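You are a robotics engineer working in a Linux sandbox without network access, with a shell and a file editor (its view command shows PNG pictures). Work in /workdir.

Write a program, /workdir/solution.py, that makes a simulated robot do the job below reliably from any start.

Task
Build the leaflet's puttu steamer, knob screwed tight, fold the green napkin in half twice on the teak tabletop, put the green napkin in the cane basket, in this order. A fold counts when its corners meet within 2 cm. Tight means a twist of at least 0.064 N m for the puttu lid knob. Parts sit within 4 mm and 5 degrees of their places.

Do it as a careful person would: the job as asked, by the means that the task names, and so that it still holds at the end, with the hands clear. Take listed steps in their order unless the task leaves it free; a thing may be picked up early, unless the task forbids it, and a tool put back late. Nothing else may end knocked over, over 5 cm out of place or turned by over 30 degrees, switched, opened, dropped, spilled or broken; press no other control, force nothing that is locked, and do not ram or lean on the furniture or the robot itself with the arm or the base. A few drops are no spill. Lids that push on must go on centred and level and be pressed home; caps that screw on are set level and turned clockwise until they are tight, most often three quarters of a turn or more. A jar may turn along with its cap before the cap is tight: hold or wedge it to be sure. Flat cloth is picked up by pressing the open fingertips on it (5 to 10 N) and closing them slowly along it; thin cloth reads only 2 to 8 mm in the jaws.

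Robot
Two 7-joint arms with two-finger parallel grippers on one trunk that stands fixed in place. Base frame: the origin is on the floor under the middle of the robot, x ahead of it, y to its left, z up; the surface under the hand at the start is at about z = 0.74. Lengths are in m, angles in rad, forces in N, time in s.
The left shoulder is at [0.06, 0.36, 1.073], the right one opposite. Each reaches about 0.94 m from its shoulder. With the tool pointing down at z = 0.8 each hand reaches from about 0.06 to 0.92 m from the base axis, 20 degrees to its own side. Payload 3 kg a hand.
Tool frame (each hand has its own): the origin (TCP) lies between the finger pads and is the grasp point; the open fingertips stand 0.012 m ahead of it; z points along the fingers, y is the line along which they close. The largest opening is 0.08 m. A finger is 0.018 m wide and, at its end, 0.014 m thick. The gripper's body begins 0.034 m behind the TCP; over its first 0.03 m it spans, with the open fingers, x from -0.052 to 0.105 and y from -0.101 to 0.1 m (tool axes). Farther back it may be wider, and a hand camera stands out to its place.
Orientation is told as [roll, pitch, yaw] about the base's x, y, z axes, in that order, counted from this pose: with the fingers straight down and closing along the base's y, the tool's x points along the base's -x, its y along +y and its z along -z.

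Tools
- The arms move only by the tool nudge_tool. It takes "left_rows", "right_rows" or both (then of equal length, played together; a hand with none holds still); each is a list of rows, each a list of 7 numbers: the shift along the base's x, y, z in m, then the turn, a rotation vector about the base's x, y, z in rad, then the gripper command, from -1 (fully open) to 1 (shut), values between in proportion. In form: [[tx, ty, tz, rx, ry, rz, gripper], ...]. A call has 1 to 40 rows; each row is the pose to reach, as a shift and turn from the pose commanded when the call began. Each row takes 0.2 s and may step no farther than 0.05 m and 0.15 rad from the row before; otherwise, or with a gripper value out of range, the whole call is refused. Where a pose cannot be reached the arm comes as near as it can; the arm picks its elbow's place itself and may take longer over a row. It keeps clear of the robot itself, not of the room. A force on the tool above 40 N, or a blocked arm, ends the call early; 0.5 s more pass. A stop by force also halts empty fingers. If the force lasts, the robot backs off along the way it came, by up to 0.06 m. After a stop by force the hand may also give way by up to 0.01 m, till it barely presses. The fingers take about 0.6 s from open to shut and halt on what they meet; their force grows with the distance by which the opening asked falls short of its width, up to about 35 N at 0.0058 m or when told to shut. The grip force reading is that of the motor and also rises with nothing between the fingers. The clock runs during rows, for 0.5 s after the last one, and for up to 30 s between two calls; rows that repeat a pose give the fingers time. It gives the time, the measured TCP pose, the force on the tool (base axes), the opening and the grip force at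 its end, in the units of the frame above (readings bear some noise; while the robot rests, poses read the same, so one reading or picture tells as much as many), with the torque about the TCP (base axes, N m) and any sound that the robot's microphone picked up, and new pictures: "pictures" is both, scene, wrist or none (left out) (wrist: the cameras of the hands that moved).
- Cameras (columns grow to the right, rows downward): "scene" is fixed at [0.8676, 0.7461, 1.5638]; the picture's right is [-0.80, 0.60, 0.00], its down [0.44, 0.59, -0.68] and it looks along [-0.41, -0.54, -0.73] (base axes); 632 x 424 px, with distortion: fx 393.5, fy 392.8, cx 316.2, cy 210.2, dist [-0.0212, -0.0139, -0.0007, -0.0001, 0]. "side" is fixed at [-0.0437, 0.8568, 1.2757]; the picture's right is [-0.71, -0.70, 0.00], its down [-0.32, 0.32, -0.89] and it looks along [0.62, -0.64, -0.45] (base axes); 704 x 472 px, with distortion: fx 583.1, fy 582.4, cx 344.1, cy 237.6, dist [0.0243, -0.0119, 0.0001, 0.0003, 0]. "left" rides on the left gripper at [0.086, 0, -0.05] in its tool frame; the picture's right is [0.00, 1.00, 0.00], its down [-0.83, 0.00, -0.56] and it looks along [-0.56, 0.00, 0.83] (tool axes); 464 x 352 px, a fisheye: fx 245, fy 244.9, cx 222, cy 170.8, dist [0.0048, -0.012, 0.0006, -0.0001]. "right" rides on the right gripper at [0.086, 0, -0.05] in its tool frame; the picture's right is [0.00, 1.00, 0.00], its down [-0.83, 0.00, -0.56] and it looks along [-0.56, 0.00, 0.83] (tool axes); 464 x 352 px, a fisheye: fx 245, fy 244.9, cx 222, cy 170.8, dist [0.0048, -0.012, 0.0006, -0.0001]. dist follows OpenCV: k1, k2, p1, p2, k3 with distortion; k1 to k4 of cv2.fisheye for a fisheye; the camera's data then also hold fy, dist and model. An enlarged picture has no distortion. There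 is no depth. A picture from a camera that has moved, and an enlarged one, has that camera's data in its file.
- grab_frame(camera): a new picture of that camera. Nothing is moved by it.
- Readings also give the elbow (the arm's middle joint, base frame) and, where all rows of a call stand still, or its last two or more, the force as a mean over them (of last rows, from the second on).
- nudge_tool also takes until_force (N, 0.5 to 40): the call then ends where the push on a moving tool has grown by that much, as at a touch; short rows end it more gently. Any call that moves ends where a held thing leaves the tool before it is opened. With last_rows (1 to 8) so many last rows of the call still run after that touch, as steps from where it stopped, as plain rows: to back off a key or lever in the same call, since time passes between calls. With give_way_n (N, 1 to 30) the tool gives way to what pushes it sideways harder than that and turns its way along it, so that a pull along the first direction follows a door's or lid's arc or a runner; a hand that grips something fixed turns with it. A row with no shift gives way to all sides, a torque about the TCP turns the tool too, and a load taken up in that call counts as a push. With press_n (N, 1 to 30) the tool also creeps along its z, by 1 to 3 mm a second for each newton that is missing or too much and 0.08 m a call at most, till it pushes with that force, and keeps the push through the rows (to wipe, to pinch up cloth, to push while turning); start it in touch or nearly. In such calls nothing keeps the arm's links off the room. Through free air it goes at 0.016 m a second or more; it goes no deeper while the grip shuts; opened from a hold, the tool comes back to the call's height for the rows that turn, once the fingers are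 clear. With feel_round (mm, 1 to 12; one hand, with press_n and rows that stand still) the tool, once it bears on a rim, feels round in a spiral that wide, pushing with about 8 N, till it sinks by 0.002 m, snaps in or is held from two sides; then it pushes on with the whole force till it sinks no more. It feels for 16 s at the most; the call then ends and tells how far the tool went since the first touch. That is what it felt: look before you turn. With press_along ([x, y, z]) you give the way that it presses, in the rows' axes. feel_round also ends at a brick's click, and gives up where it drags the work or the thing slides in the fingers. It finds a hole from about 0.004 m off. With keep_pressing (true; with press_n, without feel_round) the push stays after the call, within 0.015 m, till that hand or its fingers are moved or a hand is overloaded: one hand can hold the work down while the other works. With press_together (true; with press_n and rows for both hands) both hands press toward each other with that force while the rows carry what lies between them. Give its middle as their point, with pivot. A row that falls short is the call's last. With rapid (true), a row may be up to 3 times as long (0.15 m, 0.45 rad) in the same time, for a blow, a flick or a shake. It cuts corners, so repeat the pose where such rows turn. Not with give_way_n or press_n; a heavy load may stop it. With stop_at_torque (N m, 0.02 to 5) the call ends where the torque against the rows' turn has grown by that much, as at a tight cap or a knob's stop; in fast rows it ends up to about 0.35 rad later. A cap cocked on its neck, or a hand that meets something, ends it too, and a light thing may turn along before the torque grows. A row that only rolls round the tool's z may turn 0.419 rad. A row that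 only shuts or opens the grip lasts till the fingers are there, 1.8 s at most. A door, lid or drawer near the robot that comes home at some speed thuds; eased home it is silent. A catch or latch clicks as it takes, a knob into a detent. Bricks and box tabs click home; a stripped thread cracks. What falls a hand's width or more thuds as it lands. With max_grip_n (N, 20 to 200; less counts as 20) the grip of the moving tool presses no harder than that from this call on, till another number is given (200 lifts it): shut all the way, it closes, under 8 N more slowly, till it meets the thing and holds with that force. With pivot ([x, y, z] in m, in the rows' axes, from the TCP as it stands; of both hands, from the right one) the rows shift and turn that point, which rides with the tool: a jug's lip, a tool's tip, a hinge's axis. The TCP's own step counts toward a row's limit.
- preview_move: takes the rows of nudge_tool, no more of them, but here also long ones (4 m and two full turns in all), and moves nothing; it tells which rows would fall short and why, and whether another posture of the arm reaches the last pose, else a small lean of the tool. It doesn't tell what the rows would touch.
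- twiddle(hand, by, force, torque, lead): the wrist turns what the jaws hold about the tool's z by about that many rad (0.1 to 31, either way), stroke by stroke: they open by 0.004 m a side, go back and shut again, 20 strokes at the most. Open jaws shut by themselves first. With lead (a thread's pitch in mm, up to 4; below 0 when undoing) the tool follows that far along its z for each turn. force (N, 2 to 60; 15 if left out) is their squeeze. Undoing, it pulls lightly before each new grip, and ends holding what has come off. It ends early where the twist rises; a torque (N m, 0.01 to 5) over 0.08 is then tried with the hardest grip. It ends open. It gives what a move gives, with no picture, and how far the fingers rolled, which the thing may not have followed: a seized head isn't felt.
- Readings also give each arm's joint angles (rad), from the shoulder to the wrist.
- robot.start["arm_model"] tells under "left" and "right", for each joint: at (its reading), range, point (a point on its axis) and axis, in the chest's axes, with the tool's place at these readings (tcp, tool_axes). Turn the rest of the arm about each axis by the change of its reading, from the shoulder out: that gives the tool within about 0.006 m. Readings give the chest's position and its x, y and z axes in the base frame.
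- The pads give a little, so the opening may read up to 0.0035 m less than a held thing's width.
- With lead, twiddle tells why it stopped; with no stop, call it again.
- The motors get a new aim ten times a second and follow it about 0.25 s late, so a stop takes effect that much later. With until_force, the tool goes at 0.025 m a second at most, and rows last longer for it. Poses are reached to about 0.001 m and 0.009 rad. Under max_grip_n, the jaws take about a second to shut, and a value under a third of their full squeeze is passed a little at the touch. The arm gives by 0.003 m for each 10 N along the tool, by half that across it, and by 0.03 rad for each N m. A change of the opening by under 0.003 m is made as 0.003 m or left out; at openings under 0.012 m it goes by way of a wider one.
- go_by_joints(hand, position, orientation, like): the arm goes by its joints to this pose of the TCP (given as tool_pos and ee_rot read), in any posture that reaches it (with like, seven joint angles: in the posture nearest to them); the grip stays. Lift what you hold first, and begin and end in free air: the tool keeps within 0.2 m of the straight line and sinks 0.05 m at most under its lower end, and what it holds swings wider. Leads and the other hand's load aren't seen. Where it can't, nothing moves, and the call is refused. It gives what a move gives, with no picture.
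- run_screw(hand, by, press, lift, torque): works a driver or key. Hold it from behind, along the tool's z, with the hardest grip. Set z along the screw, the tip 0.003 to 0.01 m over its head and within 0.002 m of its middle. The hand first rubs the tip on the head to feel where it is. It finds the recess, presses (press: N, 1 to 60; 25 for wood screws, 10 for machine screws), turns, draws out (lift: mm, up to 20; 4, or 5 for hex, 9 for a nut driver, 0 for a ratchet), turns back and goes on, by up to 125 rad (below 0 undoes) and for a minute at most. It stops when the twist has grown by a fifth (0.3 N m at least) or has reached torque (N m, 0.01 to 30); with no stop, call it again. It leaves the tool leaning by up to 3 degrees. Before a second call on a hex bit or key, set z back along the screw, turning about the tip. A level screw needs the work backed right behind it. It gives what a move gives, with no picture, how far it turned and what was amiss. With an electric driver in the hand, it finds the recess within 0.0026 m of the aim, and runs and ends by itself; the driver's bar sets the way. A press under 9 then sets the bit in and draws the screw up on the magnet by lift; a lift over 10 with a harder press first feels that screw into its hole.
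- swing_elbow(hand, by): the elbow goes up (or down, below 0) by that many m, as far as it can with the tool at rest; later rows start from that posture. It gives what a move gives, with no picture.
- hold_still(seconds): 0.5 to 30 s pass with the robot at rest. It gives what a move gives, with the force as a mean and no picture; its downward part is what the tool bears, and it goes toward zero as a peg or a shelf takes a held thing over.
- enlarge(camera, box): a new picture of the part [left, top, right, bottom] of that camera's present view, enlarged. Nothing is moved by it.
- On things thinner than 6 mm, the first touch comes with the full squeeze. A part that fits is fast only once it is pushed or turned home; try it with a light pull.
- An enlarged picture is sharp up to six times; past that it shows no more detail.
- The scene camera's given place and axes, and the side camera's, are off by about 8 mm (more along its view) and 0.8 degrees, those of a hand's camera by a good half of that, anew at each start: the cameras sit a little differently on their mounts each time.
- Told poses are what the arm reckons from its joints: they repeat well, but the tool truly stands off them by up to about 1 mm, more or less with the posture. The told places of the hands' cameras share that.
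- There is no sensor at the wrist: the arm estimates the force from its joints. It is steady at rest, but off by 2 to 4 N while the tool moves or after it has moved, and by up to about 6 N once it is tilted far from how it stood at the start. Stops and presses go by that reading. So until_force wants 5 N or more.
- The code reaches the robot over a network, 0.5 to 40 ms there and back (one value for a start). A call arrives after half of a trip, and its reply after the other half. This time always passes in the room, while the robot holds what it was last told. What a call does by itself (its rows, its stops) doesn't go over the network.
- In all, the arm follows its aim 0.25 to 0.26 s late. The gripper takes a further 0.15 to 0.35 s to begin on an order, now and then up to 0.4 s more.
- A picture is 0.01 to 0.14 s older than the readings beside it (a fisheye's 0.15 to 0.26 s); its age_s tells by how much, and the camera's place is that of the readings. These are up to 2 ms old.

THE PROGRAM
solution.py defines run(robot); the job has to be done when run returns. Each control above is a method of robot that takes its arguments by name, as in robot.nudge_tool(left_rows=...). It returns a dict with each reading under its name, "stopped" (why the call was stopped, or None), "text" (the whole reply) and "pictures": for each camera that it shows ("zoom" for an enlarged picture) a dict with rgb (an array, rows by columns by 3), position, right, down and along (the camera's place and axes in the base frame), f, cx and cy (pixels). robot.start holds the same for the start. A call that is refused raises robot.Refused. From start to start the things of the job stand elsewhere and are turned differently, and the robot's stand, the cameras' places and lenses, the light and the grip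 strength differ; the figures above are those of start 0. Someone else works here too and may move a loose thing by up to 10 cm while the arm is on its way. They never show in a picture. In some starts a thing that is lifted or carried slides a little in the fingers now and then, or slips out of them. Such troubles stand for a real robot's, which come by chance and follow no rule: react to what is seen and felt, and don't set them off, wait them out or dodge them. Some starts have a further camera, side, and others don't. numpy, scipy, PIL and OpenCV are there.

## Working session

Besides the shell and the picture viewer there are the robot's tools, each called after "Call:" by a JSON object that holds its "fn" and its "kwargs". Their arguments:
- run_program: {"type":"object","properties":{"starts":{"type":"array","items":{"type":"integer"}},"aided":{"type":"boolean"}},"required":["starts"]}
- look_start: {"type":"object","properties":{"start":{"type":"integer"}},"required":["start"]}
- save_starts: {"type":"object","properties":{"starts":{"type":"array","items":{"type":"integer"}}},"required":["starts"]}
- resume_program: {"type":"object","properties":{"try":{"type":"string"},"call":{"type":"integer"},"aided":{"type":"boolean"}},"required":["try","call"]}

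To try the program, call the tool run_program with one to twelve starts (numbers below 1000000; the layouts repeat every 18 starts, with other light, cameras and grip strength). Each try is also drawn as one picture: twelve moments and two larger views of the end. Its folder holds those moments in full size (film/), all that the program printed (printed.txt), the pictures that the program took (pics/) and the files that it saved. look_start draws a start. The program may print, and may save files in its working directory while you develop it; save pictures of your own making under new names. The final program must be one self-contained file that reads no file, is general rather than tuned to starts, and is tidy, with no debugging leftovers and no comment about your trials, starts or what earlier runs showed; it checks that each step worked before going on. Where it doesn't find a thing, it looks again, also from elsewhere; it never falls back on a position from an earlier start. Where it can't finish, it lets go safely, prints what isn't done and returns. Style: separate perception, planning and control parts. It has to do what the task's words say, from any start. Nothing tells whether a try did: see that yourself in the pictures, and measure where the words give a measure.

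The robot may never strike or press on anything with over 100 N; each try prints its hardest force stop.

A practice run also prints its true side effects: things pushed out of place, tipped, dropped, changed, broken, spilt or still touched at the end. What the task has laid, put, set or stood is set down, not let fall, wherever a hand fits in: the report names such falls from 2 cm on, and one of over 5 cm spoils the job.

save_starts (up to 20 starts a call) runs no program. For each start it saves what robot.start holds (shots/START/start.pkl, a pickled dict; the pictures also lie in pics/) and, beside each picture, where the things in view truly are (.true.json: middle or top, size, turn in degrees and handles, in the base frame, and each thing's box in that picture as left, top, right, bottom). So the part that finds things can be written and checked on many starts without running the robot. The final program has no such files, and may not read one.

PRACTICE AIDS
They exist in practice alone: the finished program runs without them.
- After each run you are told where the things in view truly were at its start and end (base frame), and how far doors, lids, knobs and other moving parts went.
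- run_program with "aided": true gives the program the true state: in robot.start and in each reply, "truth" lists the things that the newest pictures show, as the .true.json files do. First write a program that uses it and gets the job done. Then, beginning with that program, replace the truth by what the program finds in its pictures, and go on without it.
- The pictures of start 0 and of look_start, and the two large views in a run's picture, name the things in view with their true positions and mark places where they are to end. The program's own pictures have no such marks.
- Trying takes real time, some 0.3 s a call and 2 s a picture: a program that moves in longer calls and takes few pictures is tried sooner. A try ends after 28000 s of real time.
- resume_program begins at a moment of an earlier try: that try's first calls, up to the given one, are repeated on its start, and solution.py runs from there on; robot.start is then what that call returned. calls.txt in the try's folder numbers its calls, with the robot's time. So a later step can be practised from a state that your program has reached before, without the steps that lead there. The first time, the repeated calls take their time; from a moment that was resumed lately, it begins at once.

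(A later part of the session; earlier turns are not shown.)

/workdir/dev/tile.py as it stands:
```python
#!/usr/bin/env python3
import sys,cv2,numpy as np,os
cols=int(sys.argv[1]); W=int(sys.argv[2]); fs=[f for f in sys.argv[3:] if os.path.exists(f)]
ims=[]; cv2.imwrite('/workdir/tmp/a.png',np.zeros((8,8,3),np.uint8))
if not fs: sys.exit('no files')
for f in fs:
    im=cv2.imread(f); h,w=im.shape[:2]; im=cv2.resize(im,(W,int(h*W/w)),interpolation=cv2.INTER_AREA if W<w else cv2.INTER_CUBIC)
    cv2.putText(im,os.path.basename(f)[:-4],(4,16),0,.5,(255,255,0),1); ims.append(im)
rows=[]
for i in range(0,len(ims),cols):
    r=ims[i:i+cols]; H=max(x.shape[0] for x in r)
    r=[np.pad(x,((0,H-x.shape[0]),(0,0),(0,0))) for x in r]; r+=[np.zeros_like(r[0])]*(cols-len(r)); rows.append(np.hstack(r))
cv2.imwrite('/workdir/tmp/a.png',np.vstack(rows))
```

Call:
{"fn": "run_program", "kwargs": {"starts": [271,276,279,282,285,286,288,275,284,277,272,291], "aided": true}}

```text
start 271: the program ran to its end; ended at 430 s after 249 calls; force stops 1, the hardest at 40 N; side effects: none; picture: runs/071_start271/film.png
truly, at the start (base frame, m): puttu pot middle [0.554, 0.43, 0.799], turned -33.0 degrees; steam nozzle middle [0.418, 0.459, 0.772], turned 89.0 degrees; sieve disc middle [0.722, 0.517, 0.761], turned 92.0 degrees; puttu cup lid middle [0.609, 0.65, 0.77], turned -153.0 degrees; puttu cup middle [0.465, 0.614, 0.781], turned 179.0 degrees; puttu lid knob middle [0.409, 0.549, 0.759], turned 89.0 degrees; green napkin middle [0.588, 0.264, 0.764], its own corners [[0.602, 0.251, 0.742], [0.609, 0.36, 0.741], [0.546, 0.337, 0.743], [0.598, 0.12, 0.747]], 18% lying open; teak tabletop top [0.735, 0.203, 0.74], turned -90.0 degrees; cane basket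 top [0.511, -0.164, 0.745], turned -77.0 degrees; yellow prep board middle [0.544, 0.538, 0.745], turned -91.0 degrees; cane basket middle [0.511, -0.164, 0.757], turned -77.0 degrees
truly, at the end (base frame, m): puttu pot middle [0.438, 0.851, 0.789], turned -25.0 degrees; steam nozzle middle [0.418, 0.459, 0.772], turned 89.0 degrees; sieve disc middle [0.722, 0.517, 0.761], turned 92.0 degrees; puttu cup lid middle [0.609, 0.65, 0.77], turned -153.0 degrees; puttu cup middle [0.465, 0.614, 0.781], turned 179.0 degrees; puttu lid knob middle [0.409, 0.549, 0.759], turned 89.0 degrees; green napkin middle [0.521, -0.18, 0.748], its own corners [[0.601, -0.093, 0.757], [0.586, -0.09, 0.762], [0.601, -0.091, 0.746], [0.603, -0.09, 0.746]], 25% lying open; teak tabletop top [0.735, 0.203, 0.74], turned -90.0 degrees; cane basket top [0.512, -0.168, 0.745], turned -78.0 degrees; cane basket middle [0.512, -0.168, 0.757], turned -78.0 degrees

start 276: the program ran to its end; ended at 729 s after 420 calls; force stops 1, the hardest at 40 N; side effects: none; picture: runs/071_start276/film.png
truly, at the start (base frame, m): puttu pot middle [0.529, 0.281, 0.799], turned 168.0 degrees; steam nozzle middle [0.344, 0.236, 0.772], turned 178.0 degrees; sieve disc middle [0.643, 0.299, 0.764], turned 45.0 degrees; puttu cup lid middle [0.604, 0.462, 0.77], turned 48.0 degrees; puttu cup middle [0.43, 0.474, 0.781], turned -150.0 degrees; puttu lid knob middle [0.367, 0.347, 0.759], turned -88.0 degrees; green napkin middle [0.537, -0.062, 0.766], its own corners [[0.569, -0.07, 0.74], [0.563, 0.037, 0.741], [0.505, 0.014, 0.749], [0.549, -0.2, 0.756]], 22% lying open; teak tabletop top [0.685, 0.003, 0.74], turned -90.0 degrees; cane basket top [0.482, -0.298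, 0.745], turned -86.0 degrees; yellow prep board middle [0.484, 0.35, 0.745], turned -94.0 degrees; cane basket middle [0.482, -0.298, 0.757], turned -86.0 degrees; puttu steamer leaflet middle [0.913, 0.323, 0.873], turned -79.0 degrees
truly, at the end (base frame, m): puttu pot middle [0.562, 0.683, 0.789], turned 160.0 degrees; steam nozzle middle [0.343, 0.236, 0.772], turned 178.0 degrees; sieve disc middle [0.643, 0.299, 0.764], turned 45.0 degrees; puttu cup lid middle [0.604, 0.462, 0.77], turned 48.0 degrees; puttu cup middle [0.43, 0.474, 0.781], turned -150.0 degrees; puttu lid knob middle [0.367, 0.347, 0.759], turned -88.0 degrees; green napkin middle [0.511, 0.092, 0.748], its own corners [[0.519, 0.235, 0.759], [0.619, -0.05, 0.747], [0.515, 0.216, 0.759], [0.516, 0.234, 0.762]], 26% lying open; teak tabletop top [0.685, 0.003, 0.74], turned -90.0 degrees; cane basket top [0.474, -0.3, 0.745], turned -86.0 degrees; cane basket middle [0.474, -0.3, 0.757], turned -86.0 degrees
a pinch came up empty
a pinch came up empty
Fold 2 is not neat and has to be made again.
Fold 1 is not neat and has to be made again.

start 279: the program ran to its end; ended at 766 s after 427 calls; force stops 0; side effects: none; picture: runs/071_start279/film.png
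truly, at the start (base frame, m): puttu pot middle [0.572, 0.367, 0.799], turned 49.0 degrees; steam nozzle middle [0.427, 0.366, 0.772], turned 94.0 degrees; sieve disc middle [0.71, 0.441, 0.764], turned 108.0 degrees; puttu cup lid middle [0.626, 0.566, 0.77], turned -162.0 degrees; puttu cup middle [0.486, 0.523, 0.781], turned -176.0 degrees; puttu lid knob middle [0.378, 0.434, 0.759], turned -135.0 degrees; green napkin middle [0.516, 0.071, 0.76], its own corners [[0.542, 0.069, 0.741], [0.518, 0.167, 0.741], [0.463, 0.123, 0.759], [0.549, -0.071, 0.741]], 21% lying open; teak tabletop top [0.735, 0.103, 0.74], turned -90.0 degrees; cane basket top [0.532, -0.24, 0.745], turned -88.0 degrees; yellow prep board middle [0.546, 0.455, 0.745], turned -86.0 degrees; cane basket middle [0.532, -0.24, 0.757], turned -88.0 degrees
truly, at the end (base frame, m): puttu pot middle [0.439, 0.784, 0.789], turned 48.0 degrees; steam nozzle middle [0.427, 0.366, 0.772], turned 94.0 degrees; sieve disc middle [0.71, 0.441, 0.764], turned 108.0 degrees; puttu cup lid middle [0.626, 0.566, 0.77], turned -162.0 degrees; puttu cup middle [0.486, 0.523, 0.781], turned -176.0 degrees; puttu lid knob middle [0.378, 0.434, 0.759], turned -135.0 degrees; green napkin middle [0.607, 0.053, 0.745], its own corners [[0.445, 0.153, 0.745], [0.773, 0.152, 0.741], [0.662, 0.032, 0.741], [0.41, 0.062, 0.741]], 50% lying open; teak tabletop top [0.735, 0.103, 0.74], turned -90.0 degrees; cane basket top [0.532, -0.24, 0.745], turned -88.0 degrees; cane basket middle [0.532, -0.24, 0.757], turned -88.0 degrees
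a layer stayed on the table
Fold 2 is not neat and has to be made again.
Fold 1 is not neat and has to be made again.

start 282: the program ran to its end; ended at 519 s after 303 calls; force stops 0; side effects: none; picture: runs/071_start282/film.png
truly, at the start (base frame, m): puttu pot middle [0.471, 0.278, 0.799], turned 174.0 degrees; steam nozzle middle [0.28, 0.29, 0.772], turned -165.0 degrees; sieve disc middle [0.613, 0.263, 0.761], turned -156.0 degrees; puttu cup lid middle [0.592, 0.365, 0.77], turned -89.0 degrees; puttu cup middle [0.4, 0.495, 0.781], turned -113.0 degrees; puttu lid knob middle [0.264, 0.491, 0.754], turned 38.0 degrees; green napkin middle [0.526, 0.031, 0.764], its own corners [[0.553, 0.036, 0.741], [0.48, 0.116, 0.745], [0.478, 0.102, 0.751], [0.563, -0.119, 0.741]], 23% lying open; teak tabletop top [0.635, 0.053, 0.74], turned -90.0 degrees; cane basket top [0.431, -0.327, 0.745], turned -90.0 degrees; yellow prep board middle [0.445, 0.402, 0.745], turned -90.0 degrees; cane basket middle [0.431, -0.327, 0.757], turned -90.0 degrees
truly, at the end (base frame, m): puttu pot middle [0.51, 0.733, 0.789], turned 175.0 degrees; steam nozzle middle [0.28, 0.29, 0.772], turned -165.0 degrees; sieve disc middle [0.613, 0.263, 0.761], turned -156.0 degrees; puttu cup lid middle [0.592, 0.365, 0.77], turned -89.0 degrees; puttu cup middle [0.4, 0.495, 0.781], turned -113.0 degrees; puttu lid knob middle [0.264, 0.491, 0.754], turned 38.0 degrees; green napkin middle [0.442, -0.342, 0.748], its own corners [[0.545, -0.272, 0.749], [0.547, -0.273, 0.749], [0.534, -0.278, 0.753], [0.532, -0.277, 0.749]], 26% lying open; teak tabletop top [0.635, 0.053, 0.74], turned -90.0 degrees; cane basket top [0.431, -0.327, 0.745], turned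 -90.0 degrees; cane basket middle [0.431, -0.327, 0.757], turned -90.0 degrees
a layer stayed on the table

start 285: the program ran to its end; ended at 640 s after 336 calls; force stops 1, the hardest at 40 N; side effects: none; picture: runs/071_start285/film.png
truly, at the start (base frame, m): puttu pot middle [0.472, 0.388, 0.799], turned 10.0 degrees; steam nozzle middle [0.31, 0.431, 0.772], turned -10.0 degrees; sieve disc middle [0.597, 0.576, 0.764], turned 146.0 degrees; puttu cup lid middle [0.499, 0.593, 0.77], turned 10.0 degrees; puttu cup middle [0.282, 0.604, 0.781], turned 26.0 degrees; puttu lid knob middle [0.519, 0.509, 0.759], turned 87.0 degrees; green napkin middle [0.551, 0.16, 0.759], its own corners [[0.571, 0.157, 0.741], [0.549, 0.264, 0.741], [0.488, 0.208, 0.754], [0.574, 0.016, 0.741]], 23% lying open; teak tabletop top [0.635, 0.153, 0.74], turned -90.0 degrees; cane basket top [0.441, -0.157, 0.745], turned -58.0 degrees; yellow prep board middle [0.445, 0.507, 0.745], turned -80.0 degrees; cane basket middle [0.441, -0.157, 0.757], turned -58.0 degrees
truly, at the end (base frame, m): puttu pot middle [0.42, 0.822, 0.789], turned 2.0 degrees; steam nozzle middle [0.31, 0.431, 0.772], turned -10.0 degrees; sieve disc middle [0.597, 0.576, 0.764], turned 146.0 degrees; puttu cup lid middle [0.499, 0.593, 0.77], turned 10.0 degrees; puttu cup middle [0.282, 0.604, 0.781], turned 26.0 degrees; puttu lid knob middle [0.519, 0.509, 0.759], turned 87.0 degrees; green napkin middle [0.503, 0.199, 0.748], its own corners [[0.527, 0.335, 0.761], [0.54, 0.334, 0.756], [0.549, 0.338, 0.751], [0.587, 0.048, 0.741]], 27% lying open; teak tabletop top [0.635, 0.153, 0.74], turned -90.0 degrees; cane basket top [0.441, -0.157, 0.745], turned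 -58.0 degrees; cane basket middle [0.441, -0.157, 0.757], turned -58.0 degrees
the corners of the first fold do not meet
the left hand cannot reach [0.35 0.12 0.98]
Fold 2 is not neat and has to be made again.
Fold 1 is not neat and has to be made again.

start 286: the program ran to its end; ended at 863 s after 475 calls; force stops 0; side effects: none; picture: runs/071_start286/film.png
truly, at the start (base frame, m): puttu pot middle [0.469, 0.363, 0.799], turned 178.0 degrees; steam nozzle middle [0.336, 0.349, 0.772], turned -133.0 degrees; sieve disc middle [0.649, 0.443, 0.764], turned 110.0 degrees; puttu cup lid middle [0.576, 0.571, 0.77], turned 149.0 degrees; puttu cup middle [0.404, 0.566, 0.781], turned -74.0 degrees; puttu lid knob middle [0.32, 0.468, 0.759], turned -145.0 degrees; green napkin middle [0.502, 0.125, 0.765], its own corners [[0.527, 0.111, 0.741], [0.502, 0.224, 0.741], [0.442, 0.183, 0.774], [0.534, -0.044, 0.743]], 21% lying open; teak tabletop top [0.685, 0.103, 0.74], turned -90.0 degrees; cane basket top [0.502, -0.266, 0.745], turned -87.0 degrees; yellow prep board middle [0.489, 0.456, 0.745], turned -87.0 degrees; cane basket middle [0.502, -0.266, 0.757], turned -87.0 degrees; puttu steamer leaflet middle [0.822, 0.495, 0.873], turned -87.0 degrees
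truly, at the end (base frame, m): puttu pot middle [0.508, 0.785, 0.789], turned 178.0 degrees; steam nozzle middle [0.336, 0.349, 0.772], turned -133.0 degrees; sieve disc middle [0.649, 0.443, 0.764], turned 110.0 degrees; puttu cup lid middle [0.576, 0.571, 0.77], turned 149.0 degrees; puttu cup middle [0.404, 0.566, 0.781], turned -74.0 degrees; puttu lid knob middle [0.32, 0.468, 0.759], turned -145.0 degrees; green napkin middle [0.512, -0.284, 0.748], its own corners [[0.591, -0.199, 0.746], [0.592, -0.208, 0.763], [0.608, -0.208, 0.746], [0.605, -0.212, 0.754]], 26% lying open; teak tabletop top [0.685, 0.103, 0.74], turned -90.0 degrees; cane basket top [0.502, -0.266, 0.745], turned -87.0 degrees; cane basket middle [0.502, -0.266, 0.757], turned -87.0 degrees
Fold 2 is not neat and has to be made again.
Fold 1 is not neat and has to be made again.

start 288: the program ran to its end; ended at 704 s after 406 calls; force stops 0; side effects: none; picture: runs/071_start288/film.png
truly, at the start (base frame, m): puttu pot middle [0.541, 0.308, 0.799], turned -25.0 degrees; steam nozzle middle [0.374, 0.277, 0.772], turned 92.0 degrees; sieve disc middle [0.659, 0.395, 0.764], turned 101.0 degrees; puttu cup lid middle [0.563, 0.477, 0.77], turned -167.0 degrees; puttu cup middle [0.405, 0.494, 0.781], turned 59.0 degrees; puttu lid knob middle [0.397, 0.352, 0.759], turned -100.0 degrees; green napkin middle [0.493, -0.021, 0.764], its own corners [[0.524, -0.028, 0.741], [0.47, 0.065, 0.741], [0.427, 0.028, 0.757], [0.575, -0.16, 0.754]], 18% lying open; teak tabletop top [0.685, 0.003, 0.74], turned -90.0 degrees; cane basket top [0.485, -0.307, 0.745], turned -97.0 degrees; cane basket middle [0.485, -0.307, 0.757], turned -97.0 degrees; yellow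 prep board middle [0.497, 0.361, 0.745], turned -88.0 degrees; puttu steamer leaflet middle [0.845, 0.402, 0.873], turned -75.0 degrees
truly, at the end (base frame, m): puttu pot middle [0.54, 0.689, 0.789], turned -25.0 degrees; steam nozzle middle [0.374, 0.277, 0.772], turned 92.0 degrees; sieve disc middle [0.659, 0.395, 0.764], turned 101.0 degrees; puttu cup lid middle [0.563, 0.477, 0.77], turned -167.0 degrees; puttu cup middle [0.405, 0.494, 0.781], turned 59.0 degrees; puttu lid knob middle [0.397, 0.352, 0.759], turned -100.0 degrees; green napkin middle [0.479, -0.322, 0.749], its own corners [[0.575, -0.247, 0.746], [0.561, -0.262, 0.754], [0.567, -0.247, 0.752], [0.576, -0.25, 0.754]], 25% lying open; teak tabletop top [0.685, 0.003, 0.74], turned -90.0 degrees; cane basket top [0.485, -0.308, 0.745], turned -97.0 degrees; cane basket middle [0.485, -0.308, 0.757], turned -97.0 degrees
Fold 2 is not neat and has to be made again.
Fold 1 is not neat and has to be made again.

start 275: the program ran to its end; ended at 735 s after 350 calls; force stops 0; side effects: none; picture: runs/071_start275/film.png
truly, at the start (base frame, m): puttu pot middle [0.574, 0.43, 0.799], turned 26.0 degrees; steam nozzle middle [0.416, 0.428, 0.772], turned 41.0 degrees; sieve disc middle [0.715, 0.513, 0.764], turned -10.0 degrees; puttu cup lid middle [0.68, 0.638, 0.77], turned -54.0 degrees; puttu cup middle [0.506, 0.624, 0.781], turned 26.0 degrees; puttu lid knob middle [0.445, 0.527, 0.759], turned 91.0 degrees; green napkin middle [0.624, 0.117, 0.765], its own corners [[0.627, 0.114, 0.741], [0.631, 0.213, 0.741], [0.575, 0.183, 0.768], [0.641, -0.019, 0.797]], 18% lying open; teak tabletop top [0.785, 0.153, 0.74], turned -90.0 degrees; cane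 basket top [0.651, -0.132, 0.745], turned -106.0 degrees; cane basket middle [0.651, -0.132, 0.757], turned -106.0 degrees; yellow prep board middle [0.58, 0.518, 0.745], turned -89.0 degrees
truly, at the end (base frame, m): puttu pot middle [0.489, 0.807, 0.789], turned 26.0 degrees; steam nozzle middle [0.405, 0.436, 0.772], turned 40.0 degrees; sieve disc middle [0.705, 0.511, 0.764], turned -12.0 degrees; puttu cup lid middle [0.674, 0.636, 0.77], turned -56.0 degrees; puttu cup middle [0.5, 0.629, 0.781], turned 23.0 degrees; puttu lid knob middle [0.435, 0.534, 0.759], turned 89.0 degrees; green napkin middle [0.657, 0.193, 0.742], its own corners [[0.53, 0.39, 0.742], [0.84, 0.316, 0.754], [0.782, 0.0, 0.742], [0.444, 0.073, 0.742]], 93% lying open; teak tabletop top [0.785, 0.153, 0.74], turned -90.0 degrees; cane basket top [0.635, -0.129, 0.745], turned -103.0 degrees
a pinch came up empty

start 284: the program ran to its end; ended at 578 s after 313 calls; force stops 0; side effects: none; picture: runs/071_start284/film.png
truly, at the start (base frame, m): puttu pot middle [0.531, 0.443, 0.799], turned -88.0 degrees; steam nozzle middle [0.378, 0.429, 0.77], turned 105.0 degrees; sieve disc middle [0.683, 0.508, 0.764], turned 0.0 degrees; puttu cup lid middle [0.671, 0.64, 0.77], turned -57.0 degrees; puttu cup middle [0.52, 0.69, 0.781], turned 167.0 degrees; puttu lid knob middle [0.488, 0.551, 0.759], turned -145.0 degrees; green napkin middle [0.555, 0.138, 0.765], its own corners [[0.577, 0.116, 0.741], [0.575, 0.222, 0.741], [0.521, 0.215, 0.743], [0.493, -0.001, 0.741]], 18% lying open; teak tabletop top [0.735, 0.203, 0.74], turned -90.0 degrees; cane basket top [0.591, -0.152, 0.745], turned -89.0 degrees; yellow prep board middle [0.536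, 0.564, 0.745], turned -92.0 degrees; cane basket middle [0.591, -0.152, 0.757], turned -89.0 degrees
truly, at the end (base frame, m): puttu pot middle [0.44, 0.853, 0.789], turned -89.0 degrees; steam nozzle middle [0.378, 0.429, 0.77], turned 105.0 degrees; sieve disc middle [0.683, 0.508, 0.764], turned 0.0 degrees; puttu cup lid middle [0.671, 0.64, 0.77], turned -57.0 degrees; puttu cup middle [0.52, 0.69, 0.781], turned 167.0 degrees; puttu lid knob middle [0.488, 0.551, 0.759], turned -145.0 degrees; green napkin middle [0.59, -0.16, 0.748], its own corners [[0.665, -0.082, 0.762], [0.679, -0.085, 0.753], [0.677, -0.075, 0.755], [0.675, -0.075, 0.746]], 25% lying open; teak tabletop top [0.735, 0.203, 0.74], turned -90.0 degrees; cane basket top [0.591, -0.153, 0.745], turned -89.0 degrees; cane basket middle [0.591, -0.153, 0.757], turned -89.0 degrees

start 277: the program ran to its end; ended at 43 s after 19 calls; force stops 1, the hardest at 40 N; side effects: none; picture: runs/071_start277/film.png
truly, at the start (base frame, m): puttu pot middle [0.539, 0.467, 0.799], turned 95.0 degrees; steam nozzle middle [0.403, 0.416, 0.769], turned 111.0 degrees; sieve disc middle [0.542, 0.584, 0.764], turned -88.0 degrees; puttu cup lid middle [0.628, 0.636, 0.77], turned 92.0 degrees; puttu cup middle [0.484, 0.662, 0.781], turned -1.0 degrees; puttu lid knob middle [0.652, 0.565, 0.759], turned 10.0 degrees; green napkin middle [0.527, 0.17, 0.763], its own corners [[0.538, 0.153, 0.741], [0.572, 0.247, 0.741], [0.508, 0.251, 0.741], [0.486, 0.023, 0.778]], 20% lying open; teak tabletop top [0.735, 0.203, 0.74], turned -90.0 degrees; cane basket top [0.522, -0.086, 0.745], turned -80.0 degrees; cane basket middle [0.522, -0.086, 0.757], turned -80.0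 degrees; yellow prep board middle [0.536, 0.563, 0.745], turned -88.0 degrees
truly, at the end (base frame, m): puttu pot middle [0.539, 0.467, 0.799], turned 95.0 degrees; steam nozzle middle [0.403, 0.416, 0.769], turned 111.0 degrees; sieve disc middle [0.542, 0.584, 0.764], turned -88.0 degrees; puttu cup lid middle [0.628, 0.636, 0.77], turned 92.0 degrees; puttu cup middle [0.484, 0.662, 0.781], turned -1.0 degrees; puttu lid knob middle [0.652, 0.565, 0.759], turned 10.0 degrees; green napkin middle [0.527, 0.17, 0.763], its own corners [[0.538, 0.153, 0.741], [0.572, 0.247, 0.741], [0.508, 0.251, 0.741], [0.486, 0.023, 0.778]], 20% lying open; teak tabletop top [0.735, 0.203, 0.74], turned -90.0 degrees; cane basket top [0.522, -0.086, 0.745], turned -80.0 degrees; yellow prep board middle [0.536, 0.563, 0.745], turned -88.0 degrees; puttu steamer leaflet middle [0.852, 0.6, 0.873], turned -89.0 degrees; cane basket middle [0.522, -0.086, 0.757], turned -80.0 degrees

start 272: the program ran to its end; ended at 720 s after 283 calls; force stops 0; side effects: none; picture: runs/071_start272/film.png
truly, at the start (base frame, m): puttu pot middle [0.541, 0.332, 0.799], turned -93.0 degrees; steam nozzle middle [0.411, 0.259, 0.77], turned -131.0 degrees; sieve disc middle [0.663, 0.271, 0.764], turned -3.0 degrees; puttu cup lid middle [0.65, 0.476, 0.77], turned -144.0 degrees; puttu cup middle [0.468, 0.471, 0.781], turned 177.0 degrees; puttu lid knob middle [0.695, 0.349, 0.759], turned 121.0 degrees; green napkin middle [0.605, 0.083, 0.763], its own corners [[0.636, 0.076, 0.74], [0.596, 0.179, 0.741], [0.554, 0.149, 0.754], [0.68, -0.015, 0.743]], 20% lying open; teak tabletop top [0.735, 0.053, 0.74], turned -90.0 degrees; cane basket top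 [0.551, -0.253, 0.745], turned -101.0 degrees; yellow prep board middle [0.544, 0.392, 0.745], turned -93.0 degrees; cane basket middle [0.551, -0.253, 0.757], turned -101.0 degrees; puttu steamer leaflet middle [0.925, 0.429, 0.873], turned -99.0 degrees
truly, at the end (base frame, m): puttu pot middle [0.557, 0.722, 0.789], turned -93.0 degrees; steam nozzle middle [0.411, 0.259, 0.77], turned -131.0 degrees; sieve disc middle [0.663, 0.271, 0.764], turned -3.0 degrees; puttu cup lid middle [0.65, 0.476, 0.77], turned -144.0 degrees; puttu cup middle [0.468, 0.471, 0.781], turned 177.0 degrees; puttu lid knob middle [0.695, 0.349, 0.759], turned 121.0 degrees; green napkin middle [0.65, -0.01, 0.745], its own corners [[0.674, 0.057, 0.741], [0.472, -0.006, 0.756], [0.579, 0.103, 0.741], [0.835, -0.067, 0.765]], 49% lying open; teak tabletop top [0.735, 0.053, 0.74], turned -90.0 degrees; cane basket top [0.551, -0.253, 0.745], turned -101.0 degrees; cane basket middle [0.551, -0.253, 0.757], turned -101.0 degrees
the napkin slipped out of the fingers

start 291: the program ran to its end; ended at 655 s after 264 calls; force stops 0; side effects: none; picture: runs/071_start291/film.png
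truly, at the start (base frame, m): puttu pot middle [0.482, 0.341, 0.799], turned -89.0 degrees; steam nozzle middle [0.348, 0.291, 0.772], turned -76.0 degrees; sieve disc middle [0.623, 0.361, 0.764], turned 5.0 degrees; puttu cup lid middle [0.543, 0.541, 0.768], turned 137.0 degrees; puttu cup middle [0.367, 0.497, 0.781], turned 173.0 degrees; puttu lid knob middle [0.387, 0.388, 0.759], turned 102.0 degrees; green napkin middle [0.569, 0.015, 0.762], its own corners [[0.592, 0.004, 0.741], [0.597, 0.109, 0.741], [0.552, 0.096, 0.742], [0.497, -0.103, 0.741]], 22% lying open; teak tabletop top [0.685, 0.053, 0.74], turned -90.0 degrees; cane basket top [0.53, -0.283, 0.745], turned -84.0 degrees; yellow prep board middle [0.481, 0.401, 0.745], turned -89.0 degrees
truly, at the end (base frame, m): puttu pot middle [0.385, 0.731, 0.789], turned -89.0 degrees; steam nozzle middle [0.348, 0.291, 0.772], turned -76.0 degrees; sieve disc middle [0.623, 0.361, 0.764], turned 5.0 degrees; puttu cup lid middle [0.543, 0.541, 0.768], turned 137.0 degrees; puttu cup middle [0.367, 0.497, 0.781], turned 173.0 degrees; puttu lid knob middle [0.387, 0.388, 0.759], turned 102.0 degrees; green napkin middle [0.664, 0.082, 0.743], its own corners [[0.75, -0.106, 0.748], [0.761, 0.244, 0.753], [0.519, 0.271, 0.741], [0.494, -0.068, 0.741]], 80% lying open; teak tabletop top [0.685, 0.053, 0.74], turned -90.0 degrees; cane basket top [0.53, -0.283, 0.745], turned -84.0 degrees; cane basket middle [0.53, -0.283, 0.757], turned -84.0 degrees
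nudge_tool was refused: row 1 steps farther than a row can; nothing moved
a hand did not get to its place (stopped in row 3 (right hand): the arm was blocked; the commanded pose is now the measured one)
```

```bash
cd /workdir; for d in runs/071_*; do echo == $d; grep -E "back |PULL|PLAN stow|PLAN turn|  tow|  pinched|  at |  down|PRINT|skew|Trace|Error|STOWED" $d/log.txt | cut -c1-120 | sed 's/ dir.*//; s/span.*run/run/; s/ true//' ; done
```

```text
== runs/071_start271
  skew 4
 PLAN turn run 0.00 (0.0, 0.15) lr
   back [12, 2] 0(2,4,11) 1(14,2,14) 2(2,5,0) 3(1,3,0) xy 12 3d 19
   back [11, 3] 0(0,4,11) 1(11,2,13) 2(0,5,0) 3(-1,3,0) xy 11 3d 17
 PULL left 5
   back [7, 3] 0(1,4,9) 1(8,3,13) 2(1,4,0) 3(0,2,0) xy 8 3d 15
   back [7, 3] 0(1,4,9) 1(8,3,13) 2(1,4,0) 3(0,2,0) xy 8 3d 15
 PLAN stow run 0.00 (0.0, 0.0) l
  tow 34 ease 1.00 turn 161
  pinched (8,4,10) (12,-3,14) (8,4,1) (6,3,1) d 15 #226
  at 20 (17,41,10) (20,33,14) (18,42,1) (16,42,1) d 16 #228
  at 27 (18,23,6) (19,16,8) (19,22,1) (17,21,2) d 9 #231
  down (6,24,16) (11,10,21) (5,22,6) (2,24,6) d 22 #235
   back [8, 25] 0(178,167,11) 1(164,172,16) 2(179,169,0) 3(181,170,0) xy 17 3d 23
   back [12, 2] 0(3,6,11) 1(17,2,16) 2(2,4,0) 3(0,3,0) xy 17 3d 23
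STOWED [2, 11, 12, 16, 22, 23]
== runs/071_start272
PRINT the napkin slipped out of the fingers
== runs/071_start275
PRINT a pinch came up empty
== runs/071_start276
PRINT a pinch came up empty
PRINT a pinch came up empty
  skew 1
 PLAN turn run 0.00 (0.0, 0.15) lr
   back [4, 26] 0(6,2,0) 1(17,3,1) 2(3,27,11) 3(2,3,0) xy 28 3d 30
   back [4, 26] 0(6,2,0) 1(17,2,1) 2(4,27,13) 3(3,3,0) xy 28 3d 30
 PULL left 20
   back [8, 16] 0(4,4,0) 1(16,5,0) 2(7,14,9) 3(2,1,0) xy 14 3d 17
 PULL left 10
   back [10, 12] 0(5,4,0) 1(16,5,0) 2(10,10,10) 3(2,2,0) xy 14 3d 15
 PULL left 4
   back [7, 14] 0(3,4,0) 1(15,5,0) 2(5,12,9) 3(1,1,1) xy 14 3d 15
   back [7, 14] 0(3,4,0) 1(15,5,0) 2(6,12,9) 3(1,1,1) xy 14 3d 15
 PLAN stow run 0.00 (0.0, 0.0) r
  tow 20 ease 1.00 turn 71
  pinched (2,2,1) (9,-6,1) (21,6,9) (1,2,1) d 22 #357
  at 6 (7,-7,1) (15,-15,1) (26,-2,9) (6,-6,1) d 22 #359
  at 13 (5,-10,1) (14,-17,1) (23,-2,6) (4,-9,1) d 21 #362
  down (-6,-16,8) (0,-25,9) (13,-5,14) (-7,-14,8) d 25 #366
   back [9, 24] 0(2,3,1) 1(12,0,3) 2(8,25,8) 3(0,5,1) xy 25 3d 25
 PULL left 10
   back [9, 23] 0(3,3,1) 1(13,0,2) 2(10,23,9) 3(2,5,1) xy 23 3d 24
   back [9, 23] 0(4,3,1) 1(13,0,2) 2(10,23,9) 3(2,5,1) xy 23 3d 24
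PRINT Fold 2 is not neat and has to be made again.
PRINT Fold 1 is not neat and has to be made again.
== runs/071_start277
Traceback (most recent call last):
== runs/071_start279
  skew 8
 PLAN turn run 0.00 (0.0, 0.15) lr
PRINT a layer stayed on the table
 PLAN turn run 0.00 (0.0, 0.15) lr
   back [23, -2] 0(29,20,0) 1(24,1,10) 2(6,5,12) 3(46,-11,10) xy 42 3d 42
   back [25, -2] 0(29,20,0) 1(26,0,10) 2(3,4,7) 3(47,-10,11) xy 47 3d 47
 PULL left 19
   back [22, -1] 0(25,21,0) 1(22,1,11) 2(0,5,3) 3(45,-7,12) xy 46 3d 47
 PULL left 16
   back [21, -1] 0(27,21,0) 1(22,1,12) 2(1,5,3) 3(45,-8,11) xy 46 3d 47
   back [21, 0] 0(26,21,0) 1(22,1,12) 2(1,6,3) 3(44,-8,11) xy 46 3d 47
 PLAN stow run 0.00 (0.0, 0.0) l
  tow 34 ease 0.97 turn 168
  pinched (36,3,1) (21,-9,12) (5,7,6) (33,-31,12) d 47 #384
  at 20 (55,44,1) (37,35,12) (26,55,6) (44,12,12) d 46 #386
  at 27 (52,42,2) (28,36,10) (21,58,1) (37,15,7) d 46 #389
  down (33,11,6) (16,10,15) (0,29,11) (27,-14,22) d 53 #393
PRINT Fold 2 is not neat and has to be made again.
PRINT Fold 1 is not neat and has to be made again.
== runs/071_start282
  skew 3
 PLAN turn run 0.04 (0.15, 0.0) lr
PRINT a layer stayed on the table
 PLAN turn run 0.00 (0.15, 0.0) lr
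   back [13, 9] 0(5,2,1) 1(4,3,0) 2(10,8,6) 3(11,7,5) xy 9 3d 10
   back [12, 8] 0(3,2,1) 1(3,2,0) 2(10,6,6) 3(11,7,5) xy 9 3d 10
 PULL left 6
   back [10, 8] 0(3,2,0) 1(4,2,0) 2(7,7,5) 3(8,8,4) xy 8 3d 9
   back [10, 8] 0(3,2,0) 1(4,2,0) 2(7,7,5) 3(8,8,4) xy 8 3d 9
 PLAN stow run 0.00 (0.0, 0.0) r
  tow 43 ease 0.57 turn 281
  pinched (5,-3,2) (5,-2,1) (14,-1,6) (15,-3,5) d 10 #276
  at 29 (7,37,2) (8,38,1) (17,36,7) (17,35,5) d 11 #279
  at 36 (12,43,2) (11,44,1) (22,41,5) (22,40,4) d 12 #282
  down (-3,26,11) (-3,28,11) (10,24,13) (10,23,9) d 15 #286
   back [30, 19] 0(186,12,3) 1(188,13,3) 2(176,20,7) 3(174,19,3) xy 16 3d 16
   back [13, 13] 0(4,1,3) 1(4,-1,3) 2(11,11,7) 3(11,13,3) xy 16 3d 16
STOWED [2, 5, 13, 14, 14, 16]
== runs/071_start284
  skew 1
 PLAN turn run 0.00 (0.0, 0.3) lr
   back [5, 4] 0(5,5,13) 1(-1,9,5) 2(0,3,4) 3(2,7,0) xy 8 3d 14
   back [6, 3] 0(5,4,13) 1(-1,8,5) 2(-1,3,5) 3(2,7,0) xy 7 3d 14
   back [7, 3] 0(5,4,13) 1(-1,7,5) 2(-1,2,5) 3(2,7,0) xy 7 3d 14
 PLAN stow run 0.00 (0.0, 0.0) l
  tow 37 ease 1.00 turn 171
  pinched (13,-1,15) (11,7,7) (7,2,7) (12,4,1) d 15 #290
  at 23 (31,28,16) (27,37,8) (20,31,8) (25,31,1) d 16 #292
  at 30 (20,25,6) (18,32,4) (12,26,5) (16,27,1) d 9 #295
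  down (15,11,23) (9,23,13) (2,14,16) (3,12,6) d 21 #299
   back [-1, 3] 0(154,166,16) 1(168,163,7) 2(166,173,9) 3(164,173,0) xy 14 3d 20
   back [11, 9] 0(14,8,16) 1(0,11,7) 2(3,1,9) 3(5,1,0) xy 14 3d 20
STOWED [9, 10, 13, 16, 17, 20]
== runs/071_start285
  skew 14
PRINT the corners of the first fold do not meet
  skew 1
 PLAN turn run 0.00 (0.0, 0.15) lr
   back [15, 3] 0(12,6,7) 1(2,5,7) 2(-3,8,2) 3(-1,24,3) xy 23 3d 23
   back [16, 1] 0(11,2,7) 1(3,3,6) 2(-2,8,2) 3(0,24,3) xy 24 3d 25
 PULL left 10
PRINT the left hand cannot reach [0.35 0.12 0.98]
   back [15, 1] 0(11,2,7) 1(3,2,6) 2(-2,7,2) 3(-1,23,3) xy 24 3d 25
 PLAN stow run 0.00 (0.0, 0.0) l
  tow 33 ease 1.00 turn 182
  pinched (13,-5,9) (7,3,7) (6,9,4) (19,20,4) d 26 #296
  at 19 (19,9,10) (10,17,8) (10,24,4) (22,33,3) d 25 #298
  at 26 (25,14,13) (14,22,10) (10,28,5) (22,37,4) d 24 #301
  down (12,-2,18) (-3,8,17) (-5,10,18) (-4,10,16) d 21 #305
   back [3, 3] 0(165,167,12) 1(181,169,11) 2(184,169,12) 3(183,168,9) xy 19 3d 19
   back [23, 1] 0(23,6,12) 1(7,4,11) 2(4,4,12) 3(5,4,9) xy 19 3d 19
PRINT Fold 2 is not neat and has to be made again.
PRINT Fold 1 is not neat and has to be made again.
== runs/071_start286
  skew 5
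 PLAN turn run 0.00 (0.15, 0.0) lr
PRINT Fold 2 is not neat and has to be made again.
PRINT Fold 1 is not neat and has to be made again.
  skew 2
 PLAN turn run 0.00 (0.15, 0.0) lr
   back [8, 3] 0(3,3,0) 1(10,4,17) 2(8,0,0) 3(15,0,1) xy 12 3d 18
   back [10, 3] 0(3,4,0) 1(11,3,15) 2(9,2,0) 3(16,1,2) xy 13 3d 17
 PULL left 4
   back [6, 5] 0(3,4,0) 1(6,7,15) 2(9,3,0) 3(14,3,1) xy 11 3d 16
   back [6, 4] 0(3,3,0) 1(6,6,15) 2(9,3,0) 3(14,2,1) xy 11 3d 16
 PLAN stow run 0.00 (0.0, 0.0) r
  tow 38 ease 1.00 turn 254
  pinched (10,-5,1) (15,-2,17) (12,0,1) (16,6,2) d 17 #435
  at 24 (19,28,1) (27,30,17) (22,33,1) (27,37,2) d 18 #438
  at 31 (16,38,1) (19,41,16) (14,46,1) (20,49,2) d 17 #441
  down (6,27,6) (16,29,25) (1,46,6) (6,47,14) d 29 #445
   back [23, 15] 0(176,3,0) 1(171,12,19) 2(193,11,0) 3(190,15,8) xy 22 3d 29
 PULL left 5
   back [9, 15] 0(2,17,0) 1(11,16,17) 2(10,0,0) 3(14,2,8) xy 19 3d 23
   back [9, 15] 0(2,17,0) 1(11,16,17) 2(10,0,0) 3(15,3,8) xy 19 3d 23
STOWED [9, 16, 19, 19, 21, 23]
== runs/071_start288
  skew 3
 PLAN turn run 0.02 (0.15, 0.0) lr
   back [28, 8] 0(1,8,5) 1(0,11,0) 2(27,2,11) 3(25,2,8) xy 28 3d 30
PRINT Fold 2 is not neat and has to be made again.
PRINT Fold 1 is not neat and has to be made again.
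  skew 6
 PLAN turn run 0.00 (0.15, 0.0) lr
   back [12, 4] 0(3,8,0) 1(24,15,4) 2(3,7,6) 3(7,1,6) xy 23 3d 23
   back [15, 6] 0(2,8,0) 1(20,10,7) 2(2,7,6) 3(6,1,5) xy 18 3d 19
 PULL left 9
   back [11, 8] 0(3,10,0) 1(18,14,8) 2(3,9,5) 3(7,3,6) xy 16 3d 18
 PULL left 5
   back [10, 8] 0(2,9,0) 1(18,13,8) 2(2,8,5) 3(7,3,6) xy 16 3d 18
   back [10, 8] 0(2,9,0) 1(17,13,8) 2(2,8,5) 3(7,3,6) xy 16 3d 18
 PLAN stow run 0.00 (0.0, 0.0) r
  tow 41 ease 0.96 turn 258
  pinched (17,-5,1) (32,3,10) (17,-5,6) (16,2,7) d 19 #381
  at 27 (22,9,1) (38,17,10) (22,9,7) (22,17,7) d 19 #384
  at 34 (23,8,1) (38,16,8) (25,8,2) (22,17,1) d 18 #387
  down (10,6,6) (30,9,13) (17,0,12) (11,9,14) d 22 #391
   back [23, -4] 0(185,-3,0) 1(173,13,8) 2(177,-2,6) 3(186,0,8) xy 21 3d 22
   back [10, 8] 0(2,2,0) 1(19,14,8) 2(3,10,6) 3(5,1,8) xy 21 3d 22
STOWED [9, 10, 10, 16, 19, 22]
== runs/071_start291
PRINT nudge_tool was refused: row 1 steps farther than a row can; nothing moved
PRINT a hand did not get to its place (stopped in row 3 (right hand): the arm was blocked; the commanded pose is now the
```

```bash
cd /workdir; tail -8 runs/071_start277/log.txt | cut -c1-200; for s in 291 272 275; do echo == $s; grep -E "LOOK|PLAN|PRINT|STROKE" runs/071_start$s/log.txt | cut -c1-170 | sed 's/ #.* real/ r/'; done
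```

```text
  File "solution.py", line 2278, in move
    return self.glide({hand: path}, **options)
           ~~~~~~~~~~^^^^^^^^^^^^^^^^^^^^^^^^^
  File "solution.py", line 2275, in glide
    raise StepFailed(f"a hand did not get to its place ({reply['stopped'] or 'out of reach'})")
<run_path>.StepFailed: a hand did not get to its place (stopped in row 2 (left hand): the force on the tool passed its limit at 40 N (the readings are from after the stop); the commanded pose is now t

end t 43.1 real 66
== 291
LOOK n01 0.21 f0 0 [249, 163]  r 86
 PLAN thru span 0.222 -44>-8 [461, 65] run 0.43  lr
LOOK n02 0.54 f0 0 [303, 286]  r 253
 PLAN hem span 0.156 -112>180 [188, 86] run 0.43  lr
LOOK n03 0.70 f0 0 [371, 272]  r 380
 PLAN hem span 0.157 89>180 [172, 86] run 0.43  lr
PRINT nudge_tool was refused: row 1 steps farther than a row can; nothing moved
LOOK n04 0.61 f0 0 [351, 279]  r 451
 PLAN one span 0.000 -152>-45 [503, -142] run 0.52  r
LOOK n05 0.60 f0 0 [466, 239]  r 633
 PLAN hem span 0.172 177>180 [172, 106] run 0.43  lr
LOOK n06 0.62 f0 0 [360, 249]  r 760
 PLAN hemS span 0.193 2>0 [465, 66] run 0.41  lr
LOOK n07 0.68 f0 0 [363, 269]  r 910
 PLAN hemPF span 0.210 -5>0 [462, 86] run 0.49  lr
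LOOK n08 0.70 f0 0 [371, 268]  r 1069
 PLAN hemF span 0.287 85>158 [170, 171] run 0.43  lr
PRINT a hand did not get to its place (stopped in row 3 (right hand): the arm was blocked; the commanded pose is now the measured one)
LOOK n09 0.70 f0 0 [370, 270]  r 1110
 PLAN hemF span 0.204 2>0 [478, 86] run 0.43  lr
LOOK n10 0.76 f0 0 [363, 307]  r 1270
 PLAN hemF span 0.207 10>0 [478, 66] run 0.43  lr
LOOK n11 0.70 f0 0 [389, 277]  r 1406
 PLAN hem span 0.160 -173>-172 [159, 45] run 0.43  lr
LOOK n12 0.63 f0 0 [361, 261]  r 1560
 PLAN hemFS span 0.262 -87>0 [465, 66] run 0.41  lr
LOOK n13 0.79 f0 1 [355, 314] sheet 0:s31/d65/z7 1:s73/d113/z12 2:s9/d10/z0 3:s15/d13/z0 hems [74, 16, 4, 7] r 1676
== 272
LOOK n01 0.19 f0 0 [226, 158]  r 89
 PLAN oneP span 0.000 -42>7 [443, 84] run 0.49  l
LOOK n02 0.39 f0 0 [427, 181]  r 234
 PLAN oneP span 0.000 -132>7 [443, 84] run 0.49  l
LOOK n03 0.50 f0 0 [444, 234]  r 369
 PLAN onePF span 0.000 6>-15 [468, -58] run 0.54  r
LOOK n04 0.61 f0 0 [363, 331]  r 467
 PLAN oneP span 0.000 159>7 [443, 84] run 0.49  l
LOOK n05 0.55 f0 0 [462, 239]  r 595
 PLAN onePF span 0.000 4>-15 [468, -58] run 0.54  r
LOOK n06 0.59 f0 0 [401, 245]  r 710
 PLAN oneP span 0.000 112>7 [443, 84] run 0.49  l
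LOOK n07 0.39 f0 0 [435, 180]  r 843
 PLAN onePF span 0.000 4>-15 [468, -58] run 0.54  r
LOOK n08 0.57 f0 0 [440, 262]  r 966
 PLAN oneP span 0.000 164>7 [443, 84] run 0.49  l
LOOK n09 0.44 f0 0 [449, 212]  r 1107
 PLAN onePF span 0.000 -0>-15 [468, -58] run 0.54  r
LOOK n10 0.52 f0 0 [412, 240]  r 1243
 PLAN onePF span 0.000 -10>-15 [468, -58] run 0.54  r
LOOK n11 0.40 f0 0 [432, 166]  r 1352
 PLAN onePF span 0.000 -8>-15 [468, -58] run 0.54  r
LOOK n12 0.66 f0 0 [358, 328]  r 1448
 PLAN onePF span 0.000 -6>-15 [468, -58] run 0.54  r
LOOK n13 0.38 f0 0 [426, 197]  r 1548
 PLAN onePF span 0.000 8>-15 [468, -58] run 0.54  r
LOOK n14 0.49 f0 0 [424, 215]  r 1654
 PLAN onePF span 0.000 9>-15 [468, -58] run 0.54  r
PRINT the napkin slipped out of the fingers
LOOK n15 0.49 f0 0 [409, 214]  r 1735
== 275
LOOK n01 0.18 f0 0 [222, 152]  r 86
 PLAN thruF span 0.197 172>158 [125, 325] run 0.43  lr
PRINT a pinch came up empty
LOOK n02 0.19 f0 0 [216, 153]  r 190
 PLAN thruS span 0.128 -179>150 [146, 299] run 0.41  lr
LOOK n03 0.28 f0 0 [279, 184]  r 390
 PLAN hemF span 0.184 115>150 [135, 345] run 0.43  lr
LOOK n04 0.78 f0 0 [362, 336]  r 529
 PLAN hemF span 0.235 68>-15 [427, 118] run 0.43  lr
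LOOK n05 0.84 f0 1 [349, 349] sheet 0:s69/d105/z0 1:s5/d5/z0 2:s11/d33/z15 3:s37/d68/z15 hems [15, 54, 12, 2] r 640
 STROKE ---ll
LOOK n06 0.74 f0 0 [346, 328]  r 690
 PLAN hem span 0.238 -129>165 [133, 264] run 0.43  lr
LOOK n07 0.90 f0 1 [357, 354] sheet 0:s7/d5/z4 1:s9/d9/z0 2:s14/d24/z15 3:s61/d71/z3 hems [7, 3, 15, 17] r 847
 STROKE llll
LOOK n08 0.92 f0 1 [358, 355] sheet 0:s6/d6/z5 1:s5/d3/z0 2:s5/d11/z13 3:s55/d72/z1 hems [7, 3, 4, 17] r 917
 PLAN hemPF span 0.213 -25>-15 [397, 138] run 0.49  lr
LOOK n09 0.86 f0 1 [360, 335] sheet 0:s8/d8/z1 1:s60/d79/z0 2:s19/d25/z3 3:s7/d5/z0 hems [12, 15, 2, 13] r 1047
 STROKE -l-
LOOK n10 0.88 f0 1 [357, 343] sheet 0:s12/d14/z3 1:s57/d64/z0 2:s18/d27/z3 3:s6/d5/z0 hems [14, 15, 2, 15] r 1071
 PLAN hemF span 0.241 -18>-30 [395, 157] run 0.43  lr
LOOK n11 0.89 f0 1 [358, 347] sheet 0:s29/d29/z4 1:s19/d20/z0 2:s14/d24/z13 3:s1/d12/z18 hems [3, 26, 9, 1] r 1195
 STROKE -llll
LOOK n12 0.92 f0 1 [357, 353] sheet 0:s28/d31/z3 1:s18/d29/z-1 2:s12/d19/z14 3:s5/d11/z17 hems [4, 26, 4, 1] r 1287
 PLAN hemPF span 0.220 -39>-15 [397, 138] run 0.49  lr
LOOK n13 0.89 f0 1 [359, 343] sheet 0:s12/d12/z-7 1:s34/d47/z18 2:s14/d24/z2 3:s8/d8/z0 hems [13, 14, 2, 13] r 1398
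 STROKE ---l-
LOOK n14 0.90 f0 1 [359, 344] sheet 0:s12/d11/z-7 1:s34/d48/z18 2:s15/d26/z2 3:s7/d7/z0 hems [13, 13, 2, 14] r 1425
 PLAN hemPF span 0.232 -18>-15 [397, 158] run 0.48  lr
LOOK n15 0.94 f0 1 [355, 354] sheet 0:s8/d12/z14 1:s8/d6/z0 2:s15/d25/z12 3:s6/d13/z16 hems [7, 4, 3, 2] r 1529
 STROKE l
LOOK n16 0.94 f0 1 [354, 353] sheet 0:s7/d13/z14 1:s8/d6/z0 2:s8/d14/z13 3:s7/d13/z16 hems [6, 4, 3, 3] r 1546
 PLAN hemPF span 0.219 -8>-15 [397, 138] run 0.49  lr
LOOK n17 0.92 f0 1 [359, 347] sheet 0:s10/d8/z-10 1:s23/d41/z17 2:s15/d27/z1 3:s6/d8/z1 hems [8, 8, 4, 13] r 1645
 STROKE -ll-
LOOK n18 0.92 f0 1 [356, 353] sheet 0:s20/d21/z-9 1:s27/d35/z13 2:s16/d26/z1 3:s6/d7/z1 hems [8, 9, 4, 14] r 1692
```

```bash
cd /workdir; ls runs/071_start271/*_t*.png runs/071_start286/*_t*.png runs/071_start284/*_t*.png runs/071_start276/*_t*.png; f=""; for s in 271 286 284 276; do t=$(ls runs/071_start$s/*_t*.png | tail -1); n=$(basename $t | cut -c2-3); m=$(printf "n%02d" $((10#$n+1))); f="$f runs/071_start$s/n${n}_s.png $t runs/071_start$s/${m}_s.png runs/071_start$s/${m}.png"; done; python dev/tile.py 4 400 $f
```

```text
runs/071_start271/n11_t20.png
runs/071_start271/n11_t27.png
runs/071_start276/n18_t06.png
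runs/071_start276/n18_t13.png
runs/071_start284/n13_t23.png
runs/071_start284/n13_t30.png
runs/071_start286/n19_t24.png
runs/071_start286/n19_t31.png
```

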